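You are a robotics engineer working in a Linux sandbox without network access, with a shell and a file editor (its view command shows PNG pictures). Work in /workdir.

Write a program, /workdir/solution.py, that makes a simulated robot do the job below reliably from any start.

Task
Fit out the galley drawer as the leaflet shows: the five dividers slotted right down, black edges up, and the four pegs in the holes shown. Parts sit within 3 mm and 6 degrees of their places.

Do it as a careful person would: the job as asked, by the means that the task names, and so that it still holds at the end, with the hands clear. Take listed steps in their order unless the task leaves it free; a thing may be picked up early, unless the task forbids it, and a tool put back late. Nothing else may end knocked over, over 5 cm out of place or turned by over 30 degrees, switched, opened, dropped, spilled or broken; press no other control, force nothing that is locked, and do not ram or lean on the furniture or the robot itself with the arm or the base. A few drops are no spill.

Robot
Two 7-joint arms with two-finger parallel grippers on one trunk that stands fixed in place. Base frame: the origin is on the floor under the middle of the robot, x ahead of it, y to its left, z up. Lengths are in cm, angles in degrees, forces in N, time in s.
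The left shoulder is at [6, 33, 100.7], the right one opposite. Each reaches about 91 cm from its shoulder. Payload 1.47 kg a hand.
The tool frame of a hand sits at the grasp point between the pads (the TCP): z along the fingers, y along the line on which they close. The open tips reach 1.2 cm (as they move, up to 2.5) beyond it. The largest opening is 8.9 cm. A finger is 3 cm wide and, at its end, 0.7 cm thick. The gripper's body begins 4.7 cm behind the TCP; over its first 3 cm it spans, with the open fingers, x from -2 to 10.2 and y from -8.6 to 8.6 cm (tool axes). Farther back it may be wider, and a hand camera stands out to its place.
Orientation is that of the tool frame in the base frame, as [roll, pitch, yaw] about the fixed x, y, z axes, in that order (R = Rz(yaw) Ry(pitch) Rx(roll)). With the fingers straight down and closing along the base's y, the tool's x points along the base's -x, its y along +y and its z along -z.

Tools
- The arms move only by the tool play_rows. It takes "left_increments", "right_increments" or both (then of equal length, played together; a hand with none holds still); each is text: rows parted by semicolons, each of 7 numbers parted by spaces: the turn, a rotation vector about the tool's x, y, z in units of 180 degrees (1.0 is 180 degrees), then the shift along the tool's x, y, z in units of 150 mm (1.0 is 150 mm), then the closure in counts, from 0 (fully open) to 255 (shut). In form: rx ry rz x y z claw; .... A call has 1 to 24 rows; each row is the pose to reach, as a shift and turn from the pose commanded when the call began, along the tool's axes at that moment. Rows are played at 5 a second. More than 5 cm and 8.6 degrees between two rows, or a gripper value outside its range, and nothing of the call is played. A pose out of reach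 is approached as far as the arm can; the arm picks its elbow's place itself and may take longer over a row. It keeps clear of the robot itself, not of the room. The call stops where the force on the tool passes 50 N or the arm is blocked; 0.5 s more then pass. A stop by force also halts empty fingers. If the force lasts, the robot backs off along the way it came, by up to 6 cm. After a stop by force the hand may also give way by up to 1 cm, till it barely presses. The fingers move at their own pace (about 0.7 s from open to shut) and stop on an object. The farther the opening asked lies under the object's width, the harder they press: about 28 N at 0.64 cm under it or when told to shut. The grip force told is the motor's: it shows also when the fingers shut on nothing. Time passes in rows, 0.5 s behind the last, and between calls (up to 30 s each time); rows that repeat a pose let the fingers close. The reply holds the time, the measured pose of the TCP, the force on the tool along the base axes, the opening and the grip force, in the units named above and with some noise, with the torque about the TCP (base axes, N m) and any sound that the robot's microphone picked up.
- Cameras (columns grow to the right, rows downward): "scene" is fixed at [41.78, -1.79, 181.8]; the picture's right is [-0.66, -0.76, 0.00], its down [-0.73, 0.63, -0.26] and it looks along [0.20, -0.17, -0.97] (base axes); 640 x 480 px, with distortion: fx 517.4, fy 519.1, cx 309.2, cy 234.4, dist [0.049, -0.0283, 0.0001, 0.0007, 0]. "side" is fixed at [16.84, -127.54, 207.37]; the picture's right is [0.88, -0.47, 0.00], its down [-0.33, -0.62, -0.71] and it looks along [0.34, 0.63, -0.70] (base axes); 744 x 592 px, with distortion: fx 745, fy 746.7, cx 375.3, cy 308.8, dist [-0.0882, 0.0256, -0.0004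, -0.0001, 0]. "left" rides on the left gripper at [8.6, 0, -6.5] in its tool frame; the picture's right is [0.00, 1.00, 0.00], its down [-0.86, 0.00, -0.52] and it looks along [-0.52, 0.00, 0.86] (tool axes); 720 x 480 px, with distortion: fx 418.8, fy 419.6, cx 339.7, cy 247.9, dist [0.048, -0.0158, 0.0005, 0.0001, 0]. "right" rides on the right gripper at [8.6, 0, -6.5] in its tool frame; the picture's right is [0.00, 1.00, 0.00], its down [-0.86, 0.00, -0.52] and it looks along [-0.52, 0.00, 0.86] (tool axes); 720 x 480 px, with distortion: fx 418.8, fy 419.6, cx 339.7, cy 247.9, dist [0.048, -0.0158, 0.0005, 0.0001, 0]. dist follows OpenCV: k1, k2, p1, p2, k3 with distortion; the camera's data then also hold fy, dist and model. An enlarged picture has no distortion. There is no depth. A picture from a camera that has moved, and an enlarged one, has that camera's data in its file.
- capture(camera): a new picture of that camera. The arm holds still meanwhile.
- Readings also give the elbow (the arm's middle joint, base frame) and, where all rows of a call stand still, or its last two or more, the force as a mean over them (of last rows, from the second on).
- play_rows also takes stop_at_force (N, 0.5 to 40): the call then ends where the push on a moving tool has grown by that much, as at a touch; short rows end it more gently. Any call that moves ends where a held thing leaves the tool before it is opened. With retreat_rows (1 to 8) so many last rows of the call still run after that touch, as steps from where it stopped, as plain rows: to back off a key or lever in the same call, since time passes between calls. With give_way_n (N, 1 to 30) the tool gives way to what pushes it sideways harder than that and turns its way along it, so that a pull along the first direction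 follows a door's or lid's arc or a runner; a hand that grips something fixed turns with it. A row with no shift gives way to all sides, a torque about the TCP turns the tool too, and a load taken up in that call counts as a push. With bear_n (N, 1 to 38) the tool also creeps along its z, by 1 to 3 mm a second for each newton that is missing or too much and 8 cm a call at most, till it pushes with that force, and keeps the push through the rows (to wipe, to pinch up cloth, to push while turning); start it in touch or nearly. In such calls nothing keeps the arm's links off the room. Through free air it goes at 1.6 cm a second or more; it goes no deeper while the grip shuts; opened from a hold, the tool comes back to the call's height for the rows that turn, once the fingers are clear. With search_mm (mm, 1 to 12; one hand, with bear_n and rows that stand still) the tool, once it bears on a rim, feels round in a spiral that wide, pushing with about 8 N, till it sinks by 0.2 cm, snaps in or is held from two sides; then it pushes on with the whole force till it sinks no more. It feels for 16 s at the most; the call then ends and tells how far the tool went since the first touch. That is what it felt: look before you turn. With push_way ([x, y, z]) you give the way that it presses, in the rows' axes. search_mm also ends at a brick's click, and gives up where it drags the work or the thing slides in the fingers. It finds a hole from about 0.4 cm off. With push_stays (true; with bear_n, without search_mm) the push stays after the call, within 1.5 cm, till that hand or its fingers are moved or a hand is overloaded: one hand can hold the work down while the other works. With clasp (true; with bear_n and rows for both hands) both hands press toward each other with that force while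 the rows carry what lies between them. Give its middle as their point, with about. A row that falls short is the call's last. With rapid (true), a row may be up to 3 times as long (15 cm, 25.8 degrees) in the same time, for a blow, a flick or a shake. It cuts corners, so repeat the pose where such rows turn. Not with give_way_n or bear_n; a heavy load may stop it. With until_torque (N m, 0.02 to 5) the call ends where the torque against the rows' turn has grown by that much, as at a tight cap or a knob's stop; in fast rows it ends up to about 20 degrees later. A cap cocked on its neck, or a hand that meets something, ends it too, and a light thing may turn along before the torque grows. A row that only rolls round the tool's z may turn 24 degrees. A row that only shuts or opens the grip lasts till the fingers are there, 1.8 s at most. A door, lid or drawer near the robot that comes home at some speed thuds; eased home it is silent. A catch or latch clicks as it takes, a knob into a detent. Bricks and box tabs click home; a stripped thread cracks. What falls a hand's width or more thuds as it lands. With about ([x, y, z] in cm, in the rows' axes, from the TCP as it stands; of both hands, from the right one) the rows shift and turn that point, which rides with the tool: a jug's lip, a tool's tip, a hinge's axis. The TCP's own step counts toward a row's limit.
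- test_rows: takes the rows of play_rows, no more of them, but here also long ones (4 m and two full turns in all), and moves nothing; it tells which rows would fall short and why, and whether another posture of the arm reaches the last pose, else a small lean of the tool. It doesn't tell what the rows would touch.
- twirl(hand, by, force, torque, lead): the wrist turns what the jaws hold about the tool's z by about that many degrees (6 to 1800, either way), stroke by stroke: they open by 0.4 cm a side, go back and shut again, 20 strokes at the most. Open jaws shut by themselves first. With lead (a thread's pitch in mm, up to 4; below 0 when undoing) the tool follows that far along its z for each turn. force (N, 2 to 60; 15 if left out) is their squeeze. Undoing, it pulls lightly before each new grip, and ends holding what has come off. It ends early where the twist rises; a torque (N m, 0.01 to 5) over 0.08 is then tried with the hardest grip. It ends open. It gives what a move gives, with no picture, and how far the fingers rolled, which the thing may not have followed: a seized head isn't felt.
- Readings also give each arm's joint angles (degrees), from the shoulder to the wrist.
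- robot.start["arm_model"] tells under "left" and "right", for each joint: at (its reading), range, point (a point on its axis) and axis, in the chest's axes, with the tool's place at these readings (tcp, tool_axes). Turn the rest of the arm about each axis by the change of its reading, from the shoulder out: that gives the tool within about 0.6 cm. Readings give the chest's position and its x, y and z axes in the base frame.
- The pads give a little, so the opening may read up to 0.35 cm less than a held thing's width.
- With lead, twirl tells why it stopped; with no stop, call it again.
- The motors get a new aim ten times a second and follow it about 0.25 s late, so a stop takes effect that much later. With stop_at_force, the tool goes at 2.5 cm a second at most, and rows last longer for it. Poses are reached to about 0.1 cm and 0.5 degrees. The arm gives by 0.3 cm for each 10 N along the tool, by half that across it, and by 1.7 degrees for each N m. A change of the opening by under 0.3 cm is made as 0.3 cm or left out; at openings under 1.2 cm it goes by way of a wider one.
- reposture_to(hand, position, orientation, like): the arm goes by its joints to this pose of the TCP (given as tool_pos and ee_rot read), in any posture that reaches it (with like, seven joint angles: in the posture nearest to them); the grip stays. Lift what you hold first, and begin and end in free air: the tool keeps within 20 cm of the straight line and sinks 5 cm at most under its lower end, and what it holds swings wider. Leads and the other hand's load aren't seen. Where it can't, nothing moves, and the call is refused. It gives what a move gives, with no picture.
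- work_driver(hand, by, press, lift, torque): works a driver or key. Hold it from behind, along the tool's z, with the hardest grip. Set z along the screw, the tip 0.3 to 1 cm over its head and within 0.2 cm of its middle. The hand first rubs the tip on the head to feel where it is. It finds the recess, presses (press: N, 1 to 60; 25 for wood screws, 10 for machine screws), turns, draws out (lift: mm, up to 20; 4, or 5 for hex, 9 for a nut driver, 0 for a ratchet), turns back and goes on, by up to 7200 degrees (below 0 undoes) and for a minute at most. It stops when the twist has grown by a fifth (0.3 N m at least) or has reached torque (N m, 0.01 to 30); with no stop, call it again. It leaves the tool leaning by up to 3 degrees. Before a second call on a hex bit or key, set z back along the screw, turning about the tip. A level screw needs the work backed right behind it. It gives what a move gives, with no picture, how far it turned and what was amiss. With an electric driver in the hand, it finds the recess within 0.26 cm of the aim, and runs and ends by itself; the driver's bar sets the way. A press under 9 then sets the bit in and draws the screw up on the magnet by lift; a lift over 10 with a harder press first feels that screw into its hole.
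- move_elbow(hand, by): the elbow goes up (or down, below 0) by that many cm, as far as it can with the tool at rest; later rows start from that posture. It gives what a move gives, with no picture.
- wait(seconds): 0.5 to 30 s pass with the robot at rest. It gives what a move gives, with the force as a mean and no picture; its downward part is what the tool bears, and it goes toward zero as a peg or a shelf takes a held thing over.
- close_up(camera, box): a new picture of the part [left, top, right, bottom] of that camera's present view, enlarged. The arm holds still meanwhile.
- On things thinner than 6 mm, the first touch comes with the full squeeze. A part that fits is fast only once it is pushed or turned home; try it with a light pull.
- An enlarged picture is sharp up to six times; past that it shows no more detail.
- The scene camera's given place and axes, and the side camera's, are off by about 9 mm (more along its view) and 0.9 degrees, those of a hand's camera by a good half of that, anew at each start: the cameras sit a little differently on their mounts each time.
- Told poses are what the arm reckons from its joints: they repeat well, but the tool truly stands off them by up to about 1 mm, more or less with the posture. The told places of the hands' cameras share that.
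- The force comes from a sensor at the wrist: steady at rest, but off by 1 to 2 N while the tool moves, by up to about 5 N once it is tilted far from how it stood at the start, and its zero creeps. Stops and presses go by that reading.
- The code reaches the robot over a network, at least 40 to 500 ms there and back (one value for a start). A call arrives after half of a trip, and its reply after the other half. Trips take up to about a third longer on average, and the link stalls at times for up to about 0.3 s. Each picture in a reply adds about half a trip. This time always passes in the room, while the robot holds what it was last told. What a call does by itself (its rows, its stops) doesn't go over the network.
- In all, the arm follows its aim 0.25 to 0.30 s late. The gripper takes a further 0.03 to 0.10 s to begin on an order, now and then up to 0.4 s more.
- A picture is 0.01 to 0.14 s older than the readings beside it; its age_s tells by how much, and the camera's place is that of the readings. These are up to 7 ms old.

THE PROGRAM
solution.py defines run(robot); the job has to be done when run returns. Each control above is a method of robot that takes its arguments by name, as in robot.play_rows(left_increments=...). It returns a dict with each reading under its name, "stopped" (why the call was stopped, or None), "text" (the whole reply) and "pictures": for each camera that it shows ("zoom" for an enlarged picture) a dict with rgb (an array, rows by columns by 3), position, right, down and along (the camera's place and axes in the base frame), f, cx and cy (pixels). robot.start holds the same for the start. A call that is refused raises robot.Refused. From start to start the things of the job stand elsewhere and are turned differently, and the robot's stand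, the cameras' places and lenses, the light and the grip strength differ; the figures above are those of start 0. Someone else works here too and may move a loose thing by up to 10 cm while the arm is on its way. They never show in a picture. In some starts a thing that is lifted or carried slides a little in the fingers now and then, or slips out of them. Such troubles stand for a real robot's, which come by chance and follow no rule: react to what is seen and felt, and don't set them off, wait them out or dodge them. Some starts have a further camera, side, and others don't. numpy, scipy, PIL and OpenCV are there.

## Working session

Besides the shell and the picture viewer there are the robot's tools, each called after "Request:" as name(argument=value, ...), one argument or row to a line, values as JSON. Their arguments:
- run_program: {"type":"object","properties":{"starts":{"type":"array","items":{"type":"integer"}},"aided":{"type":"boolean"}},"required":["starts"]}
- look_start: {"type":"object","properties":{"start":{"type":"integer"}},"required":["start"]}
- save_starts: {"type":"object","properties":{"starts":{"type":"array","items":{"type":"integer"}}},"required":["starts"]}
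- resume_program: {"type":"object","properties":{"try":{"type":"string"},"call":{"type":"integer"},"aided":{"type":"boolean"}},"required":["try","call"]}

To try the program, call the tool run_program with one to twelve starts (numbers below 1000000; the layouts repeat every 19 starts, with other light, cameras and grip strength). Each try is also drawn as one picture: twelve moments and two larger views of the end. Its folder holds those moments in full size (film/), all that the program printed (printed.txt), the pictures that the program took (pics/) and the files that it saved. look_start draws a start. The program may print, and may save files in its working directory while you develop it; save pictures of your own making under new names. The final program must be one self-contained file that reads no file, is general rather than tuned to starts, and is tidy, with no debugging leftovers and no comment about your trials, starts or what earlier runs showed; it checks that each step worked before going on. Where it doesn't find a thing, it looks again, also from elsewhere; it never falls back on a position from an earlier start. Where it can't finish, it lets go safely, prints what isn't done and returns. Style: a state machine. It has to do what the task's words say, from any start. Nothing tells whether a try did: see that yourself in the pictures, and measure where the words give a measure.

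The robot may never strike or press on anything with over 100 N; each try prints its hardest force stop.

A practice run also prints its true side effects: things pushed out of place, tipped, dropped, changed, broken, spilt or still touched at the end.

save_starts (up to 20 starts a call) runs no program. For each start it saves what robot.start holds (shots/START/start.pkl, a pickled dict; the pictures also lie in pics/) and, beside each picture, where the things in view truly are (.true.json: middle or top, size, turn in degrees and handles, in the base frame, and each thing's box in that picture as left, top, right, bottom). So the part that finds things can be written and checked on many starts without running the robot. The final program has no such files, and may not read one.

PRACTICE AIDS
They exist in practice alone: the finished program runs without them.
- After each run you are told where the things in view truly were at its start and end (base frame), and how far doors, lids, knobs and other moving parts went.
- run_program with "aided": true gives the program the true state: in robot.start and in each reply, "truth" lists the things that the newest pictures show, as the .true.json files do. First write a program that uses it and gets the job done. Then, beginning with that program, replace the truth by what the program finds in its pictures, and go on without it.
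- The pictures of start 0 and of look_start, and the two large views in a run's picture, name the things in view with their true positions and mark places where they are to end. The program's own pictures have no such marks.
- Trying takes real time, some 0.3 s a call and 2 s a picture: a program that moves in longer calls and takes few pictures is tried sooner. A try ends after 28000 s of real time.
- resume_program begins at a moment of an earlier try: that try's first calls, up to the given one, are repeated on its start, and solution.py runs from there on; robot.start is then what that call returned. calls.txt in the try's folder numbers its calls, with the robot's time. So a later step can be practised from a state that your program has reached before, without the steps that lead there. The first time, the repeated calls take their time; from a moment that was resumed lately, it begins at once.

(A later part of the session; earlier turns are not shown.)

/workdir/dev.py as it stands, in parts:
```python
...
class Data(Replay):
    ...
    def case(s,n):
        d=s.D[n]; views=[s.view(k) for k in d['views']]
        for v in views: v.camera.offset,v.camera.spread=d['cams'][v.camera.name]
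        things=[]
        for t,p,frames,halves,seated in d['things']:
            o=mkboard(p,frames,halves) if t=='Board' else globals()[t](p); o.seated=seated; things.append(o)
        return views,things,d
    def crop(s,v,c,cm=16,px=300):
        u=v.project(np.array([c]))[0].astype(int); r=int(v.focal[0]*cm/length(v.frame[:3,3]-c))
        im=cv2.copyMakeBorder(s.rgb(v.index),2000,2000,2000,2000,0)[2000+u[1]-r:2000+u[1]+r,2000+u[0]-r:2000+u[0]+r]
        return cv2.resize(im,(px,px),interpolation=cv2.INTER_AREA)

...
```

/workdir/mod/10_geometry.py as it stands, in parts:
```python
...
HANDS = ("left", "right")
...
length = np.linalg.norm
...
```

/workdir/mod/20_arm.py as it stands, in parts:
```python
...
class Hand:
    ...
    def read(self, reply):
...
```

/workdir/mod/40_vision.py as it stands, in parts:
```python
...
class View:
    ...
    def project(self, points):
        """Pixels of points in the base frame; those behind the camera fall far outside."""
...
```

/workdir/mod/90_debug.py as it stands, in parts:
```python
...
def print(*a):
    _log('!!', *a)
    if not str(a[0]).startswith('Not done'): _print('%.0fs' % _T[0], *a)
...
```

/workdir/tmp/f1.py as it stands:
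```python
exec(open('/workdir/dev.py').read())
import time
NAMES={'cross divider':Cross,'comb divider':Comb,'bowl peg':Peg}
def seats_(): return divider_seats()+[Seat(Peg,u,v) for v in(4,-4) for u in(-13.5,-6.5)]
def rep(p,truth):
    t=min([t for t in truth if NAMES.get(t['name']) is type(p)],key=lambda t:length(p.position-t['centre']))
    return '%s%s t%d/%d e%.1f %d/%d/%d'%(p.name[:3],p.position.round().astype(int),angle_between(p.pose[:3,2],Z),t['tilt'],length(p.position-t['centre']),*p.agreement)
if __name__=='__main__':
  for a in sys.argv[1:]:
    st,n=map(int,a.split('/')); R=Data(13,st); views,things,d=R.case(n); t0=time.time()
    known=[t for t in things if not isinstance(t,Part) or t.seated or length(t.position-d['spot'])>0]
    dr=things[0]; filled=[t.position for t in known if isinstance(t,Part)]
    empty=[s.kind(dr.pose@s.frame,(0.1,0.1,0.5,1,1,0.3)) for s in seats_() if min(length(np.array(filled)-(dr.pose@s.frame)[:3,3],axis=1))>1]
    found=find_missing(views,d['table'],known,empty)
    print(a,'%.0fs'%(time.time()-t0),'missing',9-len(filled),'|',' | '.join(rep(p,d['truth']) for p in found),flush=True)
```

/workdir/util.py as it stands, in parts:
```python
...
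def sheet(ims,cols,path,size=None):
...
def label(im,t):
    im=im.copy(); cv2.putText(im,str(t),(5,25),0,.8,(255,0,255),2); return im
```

View /workdir/runs/014_start7/film.png

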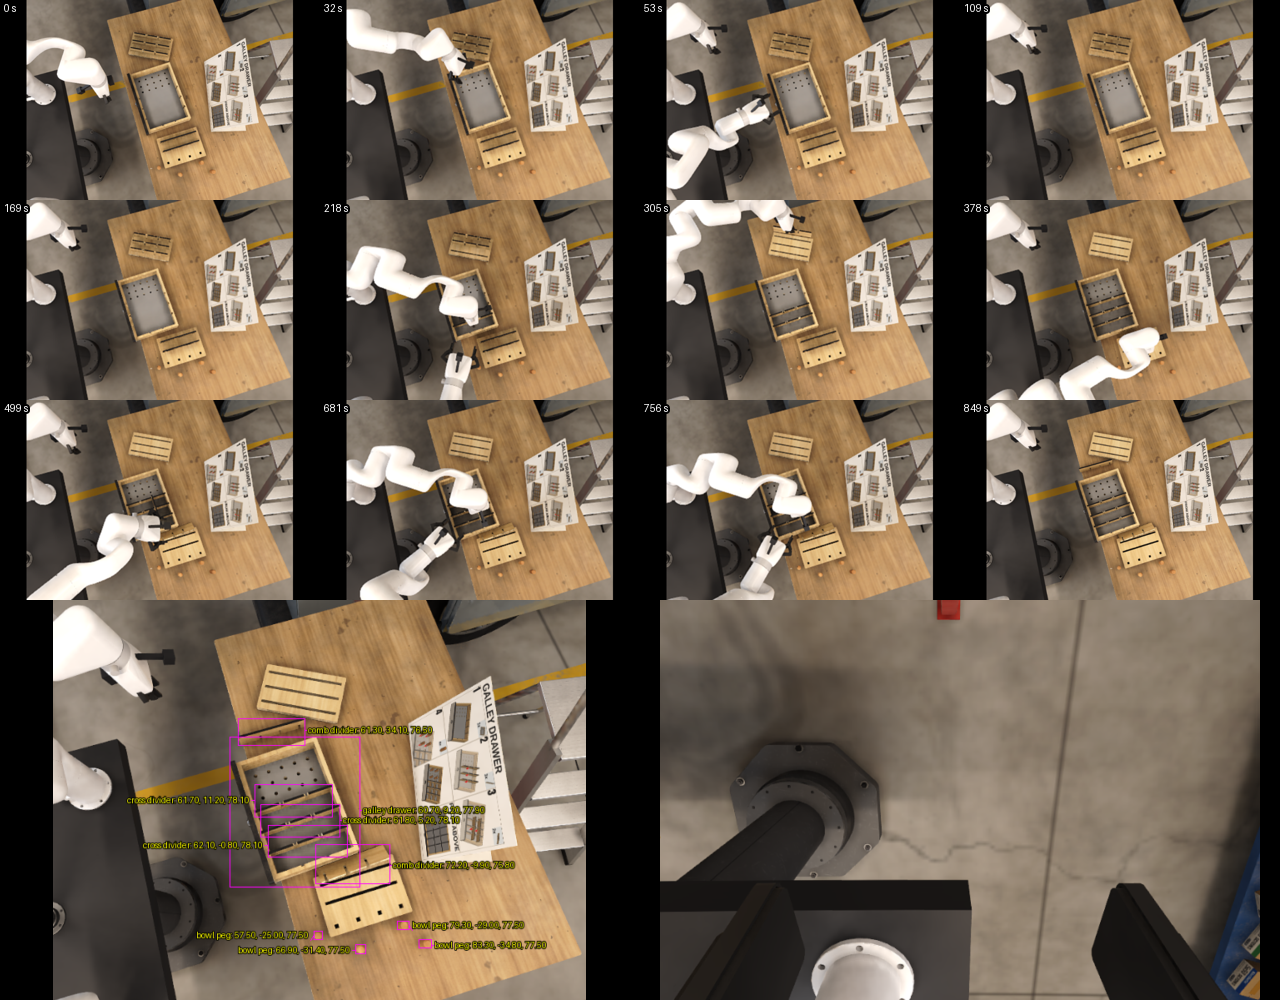

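```bash
cd /workdir && awk '$1>=567 && $1<=745' runs/014_start7/log.txt | sed 's/  */ /g; s/\[ /[/g; s/ \]/]/g' | grep -v repose | cut -c1-250
```

```text
 567.4 fit#33 [94, 95, 96, 97, 98] drawe 634/725/4 d=[0.01 0.01 -0. -0. 0. -0.02]
 567.4 fit#34 [94, 95, 96, 97, 98] drawe 629/727/4 d=[-0. 0.01 -0. -0. 0. -0.] comb 126/154/4 d=[0.06 -0.05 -0.22 0.53 -0.11 0.02] cross 160/204/3 d=[-0.03 0.03 -0.05 -0.29 -0.06 0.13] cross 164/209/4 d=[0. 0.04 -0.04 -0.43 -0.03 -0.07] cross 187/227
 567.4 missing#35 9s [94, 95, 96, 97, 98] com[72.1 -9.7 75.9] t114 156/196/4 peg[83.4 -34.9 77.2] t1 239/252/4 peg[79.4 -29. 77.3] t1 214/238/4 peg[57.6 -25.1 77.4] t0 196/223/4 peg[66.9 -31.3 78.] t0 195/251/4
 567.4 STATE choose
 567.4 !! choose: no comb divider can be brought to its place
 567.4 STATE recover
 567.4 STATE find_parts
 601.3 fit#36 [99, 100, 101, 102, 103] drawe 625/725/4 d=[-0. 0. -0. -0. 0. 0.]
 601.3 fit#37 [99, 100, 101, 102, 103] drawe 625/725/4 d=[-0.01 0. -0. -0. 0. -0.02] comb 124/153/4 d=[0.05 -0.05 -0.24 0.56 -0.11 -0.03] cross 157/201/3 d=[-0.03 0.02 -0.05 -0.34 -0.09 0.12] cross 172/224/4 d=[-0. 0.06 -0.03 0.01 -0.02 -0.07] cross 
 601.3 missing#38 9s [99, 100, 101, 102, 103] com[72.1 -9.7 75.9] t114 141/175/4 com[65.2 3. 77.9] t3 87/108/4 peg[83.4 -34.8 77.3] t1 238/252/4 peg[79.4 -29. 77.4] t0 211/238/4 peg[57.5 -25.1 77.3] t0 147/166/4 peg[66.9 -31.3 77.9] t0 187/251/4
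 601.3 STATE choose
 601.3 STATE pick left comb divider at (6.38, 3.6) in the drawer cost 4.0 tool [0. 0. 2.68] [0. -0. -1.]
 617.5 grip left 2.6 -> 2.55 [0.2 -0.5 -0.3]
 623.2 fit#39 [104, 105, 106] comb 46/75/2 d=[0.05 0.01 -0.18 0.25 1.01 0.16]
 625.1 slide left True to [64.65 2.91 87.56] err [-0.01 0.03 -0.] rot 0.03 F [0.4 -0.5 -0.2] w 2.55 slack 7.0
 629.4 slide left True to [65.09 2.86 80.58] err [0.11 -0.03 0.04] rot 0.11 F [0.1 -0.3 -0.3] w 2.55 slack 7.4
 631.3 grip left 0 -> 0.68 [-2.5 1.1 -0.3]
 635.8 slide left True to [65.09 2.86 87.76] err [-0.08 -0.01 -0.01] rot 0.95 F [0.1 -0.3 -0.7] w 0.64 slack 6.6
 635.8 STATE carry
 644.8 STATE insert
 651.3 fit#40 [107, 108, 109, 110] drawe 411/515/2 d=[0.32 -0.11 -0. 0. 0. 0.84]
 651.3 fit#41 [107, 108, 109, 110] drawe 464/513/4 d=[0.06 -0.02 -0. 0. -0. 0.18] comb 88/109/3 d=[-0. -0.06 -0. -0.35 -0.11 -0.43]
 651.3 STATE carry
 658.5 STATE insert
 665.2 fit#42 [111, 112, 113, 114] drawe 481/542/4 d=[-0.01 0. 0. 0. -0. -0.06]
 665.2 fit#43 [111, 112, 113, 114] drawe 483/542/4 d=[-0.01 -0. 0. 0. -0. 0.01] comb 87/112/3 d=[0.02 0.01 0. -0.11 -0.09 -0.02]
 669.4 slide left True to [65.56 3.02 87.3] err [-0.02 -0.03 -0.15] rot 0.28 F [-0.1 -0.2 -0.5] w 0.64 slack 4.3
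 676.9 STOP play_rows stopped in row 6 (left hand): the force on the tool changed by as much as was asked; the commanded pose now lies on the row's line, as far along as the tool got
 676.9 slide left False to [65.54 2.99 81.2] err [-0.01 -0.02 2.51] rot 0.41 F [-0.4 0.8 0.8] w 0.64 slack 4.8
 679.4 slide left True to [65.54 2.99 87.15] err [0. 0.09 0.] rot 0.27 F [0. -0.3 -0.9] w 0.64 slack 4.3
 680.5 fit#44 [115, 116, 117, 118] drawe 468/509/4 d=[0.01 -0.01 0. 0. -0. -0.01]
 680.5 fit#45 [115, 116, 117, 118] drawe 470/511/4 d=[0.01 -0. 0. 0. -0. 0.01] comb 84/109/3 d=[-0.01 0.02 0.04 -0.5 -0.04 -0.05]
 683.2 slide left True to [65.6 2.97 87.22] err [-0.07 -0.02 -0.05] rot 0.49 F [0.1 -0.5 -0.6] w 0.64 slack 4.2
 686.2 STOP play_rows stopped in row 12 (left hand): the force on the tool changed by as much as was asked; the commanded pose now lies on the row's line, as far along as the tool got
 686.2 slide left False to [65.53 2.95 81.12] err [0.12 0.08 5.04] rot 0.18 F [-0.7 0.2 0.4] w 0.64 slack 4.4
 687.5 slide left True to [65.53 2.95 87.17] err [-0.05 -0.14 -0.06] rot 0.36 F [0. -0.4 -0.8] w 0.64 slack 4.2
 688.7 fit#46 [119, 120, 121, 122] drawe 459/509/4 d=[-0. 0.01 0. 0. -0. -0.01]
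 688.7 fit#47 [119, 120, 121, 122] drawe 459/508/4 d=[-0.01 -0.01 0. 0. 0. 0.03] comb 81/108/3 d=[0.02 0.01 -0.03 -0.41 -0.07 -0.13]
 691.2 slide left True to [65.71 2.96 87.19] err [-0.04 0.08 0.05] rot 0.48 F [-0.1 -0.4 -0.3] w 0.64 slack 4.1
 692.4 fit#48 [123, 124, 125, 126] drawe 462/517/4 d=[0. 0. 0. 0. -0. -0.03]
 692.4 fit#49 [123, 124, 125, 126] drawe 463/519/4 d=[0. -0. 0. 0. -0. 0.02] comb 85/109/3 d=[0. 0.04 -0.12 -0.41 -0.09 0.01]
 695.1 slide left True to [65.71 2.98 87.22] err [-0.04 0.05 0.] rot 0.21 F [-0.2 -0.3 -0.6] w 0.64 slack 4.1
 698.2 STOP play_rows stopped in row 12 (left hand): the force on the tool changed by as much as was asked; the commanded pose now lies on the row's line, as far along as the tool got
 698.2 slide left False to [65.67 3.03 81.12] err [0.02 -0.11 5.09] rot 0.29 F [-0.3 -0.9 -0.6] w 0.64 slack 4.2
 699.5 slide left True to [65.67 3.03 87.22] err [0. 0.01 0.07] rot 0.17 F [-0.1 -0.4 -0.4] w 0.64 slack 4.0
 700.7 fit#50 [127, 128, 129, 130] drawe 469/522/4 d=[0. 0. 0. 0. -0. -0.01]
 700.7 fit#51 [127, 128, 129, 130] drawe 467/521/4 d=[0.01 -0. -0. 0. -0. 0.01] comb 84/108/3 d=[-0.02 0.08 0.09 -0.75 -0.1 0.05]
 703.3 slide left True to [65.58 3.1 87.21] err [0.02 -0.01 -0.05] rot 0.20 F [0. -0.6 -0.7] w 0.64 slack 3.9
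 710.5 STOP play_rows stopped in row 5 (left hand): the force on the tool changed by as much as was asked; the commanded pose now lies on the row's line, as far along as the tool got
 710.5 slide left False to [65.6 3.09 81.11] err [0.01 0. 2.58] rot 0.13 F [-0.4 -0.2 0.5] w 0.64 slack 4.4
 713.0 slide left True to [65.6 3.09 87.16] err [-0.03 0.1 -0.01] rot 0.10 F [-0.2 -0.4 -0.9] w 0.64 slack 4.0
 714.2 fit#52 [131, 132, 133, 134] drawe 469/517/4 d=[-0.01 0. 0. 0. -0. -0.01]
 714.2 fit#53 [131, 132, 133, 134] drawe 465/515/4 d=[0.01 -0. 0. 0. -0. 0.02] comb 85/110/3 d=[-0.01 0.07 -0.07 -0.55 -0.08 -0.]
 716.8 slide left True to [65.45 2.94 87.21] err [-0.01 -0.05 0.02] rot 0.31 F [-0.1 -0.4 -0.8] w 0.64 slack 3.9
 717.9 fit#54 [135, 136, 137, 138] drawe 466/519/4 d=[-0.01 0. 0. 0. -0. -0.02]
 717.9 fit#55 [135, 136, 137, 138] drawe 467/521/4 d=[-0. -0.01 0. 0. -0. 0.02] comb 84/110/3 d=[0. 0.02 -0.03 -0.1 -0.04 -0.04]
 720.5 slide left True to [65.43 2.95 87.23] err [-0.04 -0.03 -0.01] rot 0.51 F [0. -0.3 -0.4] w 0.64 slack 3.8
 724.2 STOP play_rows stopped in row 15 (left hand): the force on the tool changed by as much as was asked; the commanded pose now lies on the row's line, as far along as the tool got
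 724.2 slide left False to [65.39 2.92 81.13] err [0.13 0.17 4.4] rot 0.10 F [-0.1 0.8 -0.2] w 0.64 slack 4.0
 725.9 slide left True to [65.39 2.92 87.22] err [-0.11 -0.13 0.08] rot 0.00 F [-0.3 -0.3 -0.5] w 0.64 slack 3.8
 727.1 fit#56 [139, 140, 141, 142] drawe 467/517/4 d=[0.01 0.01 0. 0. 0. -0.03]
 727.1 fit#57 [139, 140, 141, 142] drawe 467/517/4 d=[-0. -0. 0. 0. 0. 0.] comb 85/113/3 d=[0.01 -0.02 -0.04 0.04 -0.01 0.11]
 727.1 STATE carry
 733.9 STATE insert
 741.0 fit#58 [143, 144, 145, 146] drawe 478/524/4 d=[0.01 0. 0. 0. 0. 0.]
 741.0 fit#59 [143, 144, 145, 146] drawe 475/521/4 d=[0. -0.01 0. 0. 0. 0.02] comb 90/121/3 d=[-0.01 0.15 0.09 -0.89 -0.07 -0.03]
 741.0 STATE carry
```

```bash
cd /workdir; pip list 2>/dev/null | head -30; cat > tmp/g1.py <<'E'
exec(open('/workdir/tmp/f1.py').read().split("if __name__")[0])
ims=[]
for st in (1,2,4,6,7,10,11,13,14):
    R=Data(13,st)
    for n in range(3):
        d=R.D[n]; things=[p for t,p,*_ in d['things'] if t in('Cross','Comb','Peg')]
        c=[t for t in d['truth'] if t['name'] in NAMES and min(length(p[:3,3]-t['centre']) for p in things)>0.8]
        c=sorted(c,key=lambda t:length(np.array(t['centre'])-d['spot']))
        print(st,n,[(t['name'][:4],t['centre'],t['yaw'],t['tilt']) for t in c])
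        if n==0 and c:
            views,_,_=R.case(n); v=[v for v in views if v.camera.name in HANDS]; cc=np.array(c[0]['centre'])
            v=min(v,key=lambda v:length(v.project(cc[None])[0]-v.size/2)); ims.append(label(R.crop(v,cc,17,400),st))
sheet(ims,3,'tmp/a.png')
E
python tmp/g1.py
```

```text
1 0 [('comb', [61.4, 4.1, 81.8], -88.0, 14)]
1 1 [('bowl', [63.6, -2.7, 78.0], -172.0, 54), ('comb', [61.4, 4.1, 81.7], -87.0, 17)]
1 2 [('bowl', [68.6, 23.9, 78.1], -33.0, 0), ('comb', [61.4, 4.1, 81.7], -87.0, 17), ('bowl', [63.6, -2.7, 78.0], -172.0, 54)]
2 0 [('cros', [65.4, 12.0, 78.1], -4.0, 0)]
2 1 [('bowl', [70.4, 23.1, 78.1], -38.0, 0), ('cros', [65.4, 12.0, 78.1], -4.0, 0)]
2 2 [('bowl', [70.4, 23.1, 78.1], -38.0, 0), ('bowl', [74.5, 32.4, 75.0], -34.0, 90), ('cros', [65.5, 12.0, 78.1], -4.0, 0)]
4 0 [('comb', [71.3, -14.9, 75.8], 1.0, 123)]
4 1 [('bowl', [64.5, 10.0, 76.6], 66.0, 90), ('comb', [71.3, -14.9, 75.8], 1.0, 123)]
4 2 [('bowl', [64.6, 18.3, 78.1], -94.0, 0), ('bowl', [64.5, 10.0, 76.6], 66.0, 90), ('comb', [71.3, -14.9, 75.8], 1.0, 123)]
6 0 [('comb', [60.0, 4.2, 78.1], -91.0, 0)]
6 1 [('bowl', [68.3, 19.6, 76.6], -177.0, 90), ('comb', [60.0, 4.2, 78.1], -91.0, 0)]
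6 2 [('bowl', [68.4, 19.6, 76.6], -177.0, 90), ('bowl', [63.7, 24.0, 76.6], -101.0, 90), ('comb', [60.0, 4.2, 78.1], -91.0, 0), ('bowl', [71.7, -21.8, 76.8], 148.0, 90)]
7 0 [('cros', [60.6, 9.9, 81.4], 2.0, 21)]
7 1 [('bowl', [64.5, 23.5, 78.9], 67.0, 22), ('cros', [60.6, 9.5, 81.4], 8.0, 65)]
7 2 [('bowl', [90.1, -45.7, 75.0], 142.0, 90), ('cros', [60.6, 9.5, 81.4], 8.0, 65), ('bowl', [64.5, 23.5, 78.9], 67.0, 22)]
10 0 [('comb', [72.3, -32.5, 77.6], -7.0, 4)]
10 1 [('bowl', [52.9, -0.6, 78.1], 94.0, 0), ('comb', [72.3, -32.5, 77.6], -7.0, 4)]
10 2 [('bowl', [62.7, -18.5, 85.3], -28.0, 0), ('comb', [72.3, -32.5, 77.6], -7.0, 4), ('bowl', [52.9, -0.6, 78.1], 94.0, 0)]
11 0 [('cros', [70.7, 27.6, 76.9], 2.0, 0)]
11 1 [('bowl', [69.7, 9.0, 78.1], -160.0, 0), ('cros', [70.7, 27.6, 76.9], 2.0, 0)]
11 2 [('bowl', [69.8, 9.0, 78.1], -160.0, 0), ('bowl', [69.9, 8.9, 85.1], -67.0, 0), ('cros', [70.7, 27.6, 76.9], 2.0, 0)]
13 0 [('comb', [68.8, -4.4, 78.1], -81.0, 0), ('bowl', [58.0, -36.2, 77.5], 133.0, 0), ('bowl', [60.3, -41.3, 77.5], -133.0, 0), ('bowl', [88.0, -39.7, 77.5], 148.0, 0)]
13 1 [('bowl', [61.4, 11.5, 79.1], 81.0, 0), ('comb', [68.8, -4.4, 78.1], -81.0, 0), ('bowl', [58.0, -36.2, 77.5], 133.0, 0), ('bowl', [60.3, -41.3, 77.5], -133.0, 0), ('bowl', [88.0, -39.7, 77.5], 148.0, 0)]
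13 2 [('bowl', [68.5, 14.8, 76.6], -79.0, 90), ('bowl', [61.4, 11.5, 79.1], 81.0, 0), ('comb', [68.8, -4.4, 78.1], -81.0, 0), ('bowl', [58.0, -36.2, 77.5], 133.0, 0), ('bowl', [60.3, -41.3, 77.5], -133.0, 0)]
14 0 [('cros', [64.4, 3.4, 81.1], 2.0, 17)]
14 1 [('bowl', [65.3, 12.6, 76.6], -57.0, 90), ('cros', [64.9, 0.2, 78.6], 2.0, 90)]
14 2 [('bowl', [70.1, 11.0, 76.6], 148.0, 90), ('bowl', [65.2, 12.8, 76.6], -56.0, 90), ('cros', [64.9, 0.2, 78.6], 2.0, 90)]
```

View /workdir/tmp/a.png

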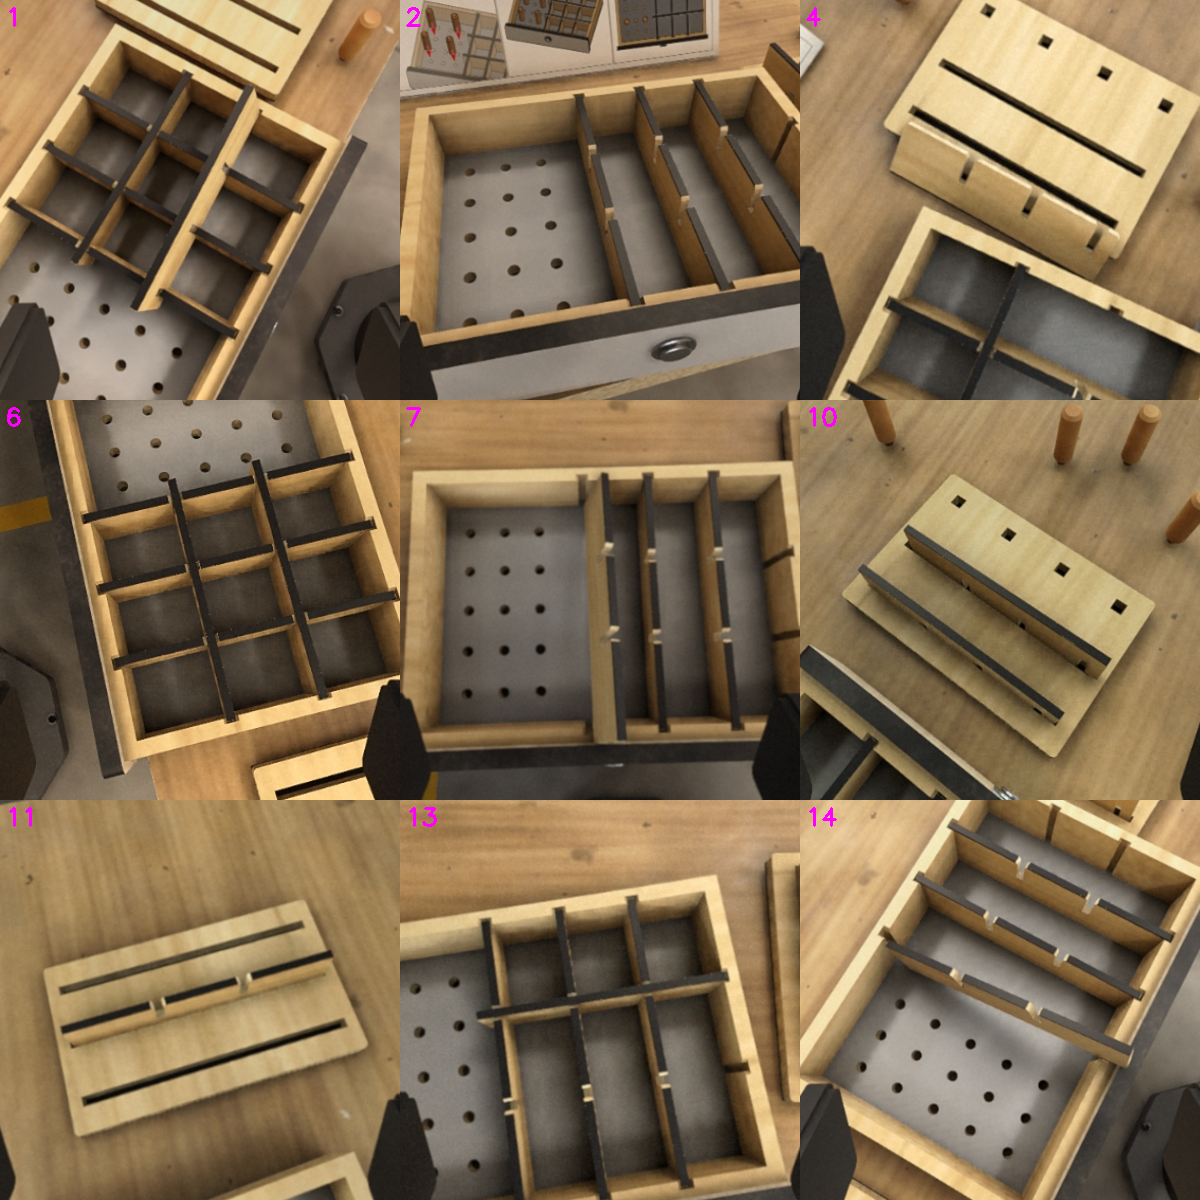

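```bash
cd /workdir && for f in runs/0{08,09,10,11,12,14}_*/log.txt; do awk -v f=$f '/grip .* 0 ->/{g=$1; gl=$0} /STATE/{s=$3} /SLIP|slipped/{ if ($1!=last) print f, "grip at",g,"noticed",$1,"in",s; last=$1}' $f; done; awk '$1>=668 && $1<=681' runs/014_start4/log.txt | sed 's/  */ /g; s/\[ /[/g; s/ \]/]/g' | cut -c1-200; grep -E "CAL" runs/014*/log.txt | cut -c1-70
```

```text
runs/009_start1/log.txt grip at 568.4 noticed 587.5 in carry
runs/011_start3/log.txt grip at 181.2 noticed 184.9 in carry
runs/014_start4/log.txt grip at 671.5 noticed 676.8 in carry
runs/014_start7/log.txt grip at 437.7 noticed 437.7 in pick
 670.0 slide right True to [79.56 -39.86 80.71] err [0.05 -0.01 -0.] rot 0.13 F [-1.4 -1.4 0.3] w 3.98 slack 13.7
 671.5 grip right 0 -> 1.99 [-1.2 -1.6 0.6]
 675.3 slide right True to [79.6 -39.9 87.89] err [-0.07 0.04 -0.03] rot 0.00 F [-1.5 -1.8 0.2] w 1.99 slack 14.7
 675.3 STATE carry
 676.8 repose right True [79. -40. 93.] dq 5 w 1.99
 676.8 SLIP in reposture_to ('left', array([35. , 43. , 101.1]), array([0.17, 0. , -0.99])) ('right', array([76.8, -20.3, 90.2]), array([0.57, 0.3 , -0.76]))
 676.8 !! carry: the peg has slipped from the fingers
 676.8 STATE recover
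 680.7 slide right True to [76.79 -20.32 93.02] err [-0.1 0.47 0.06] rot 0.18 F [-0.9 -1.2 0.5] w 0.0 slack 13.6
 680.7 STATE find_parts
runs/014_start0/log.txt:  75.8 CAL [71.38 -9.84 74.07] side [-0.29  0.
runs/014_start10/log.txt:  80.8 CAL [73.73 -4.19 73.99] right [-0.42 -
runs/014_start4/log.txt:  82.5 CAL [69.69  6.32 74.02] right [ 0.13 -0
runs/014_start7/log.txt:  73.6 CAL [68.89 11.04 73.95] scene [-0.54 -0
```

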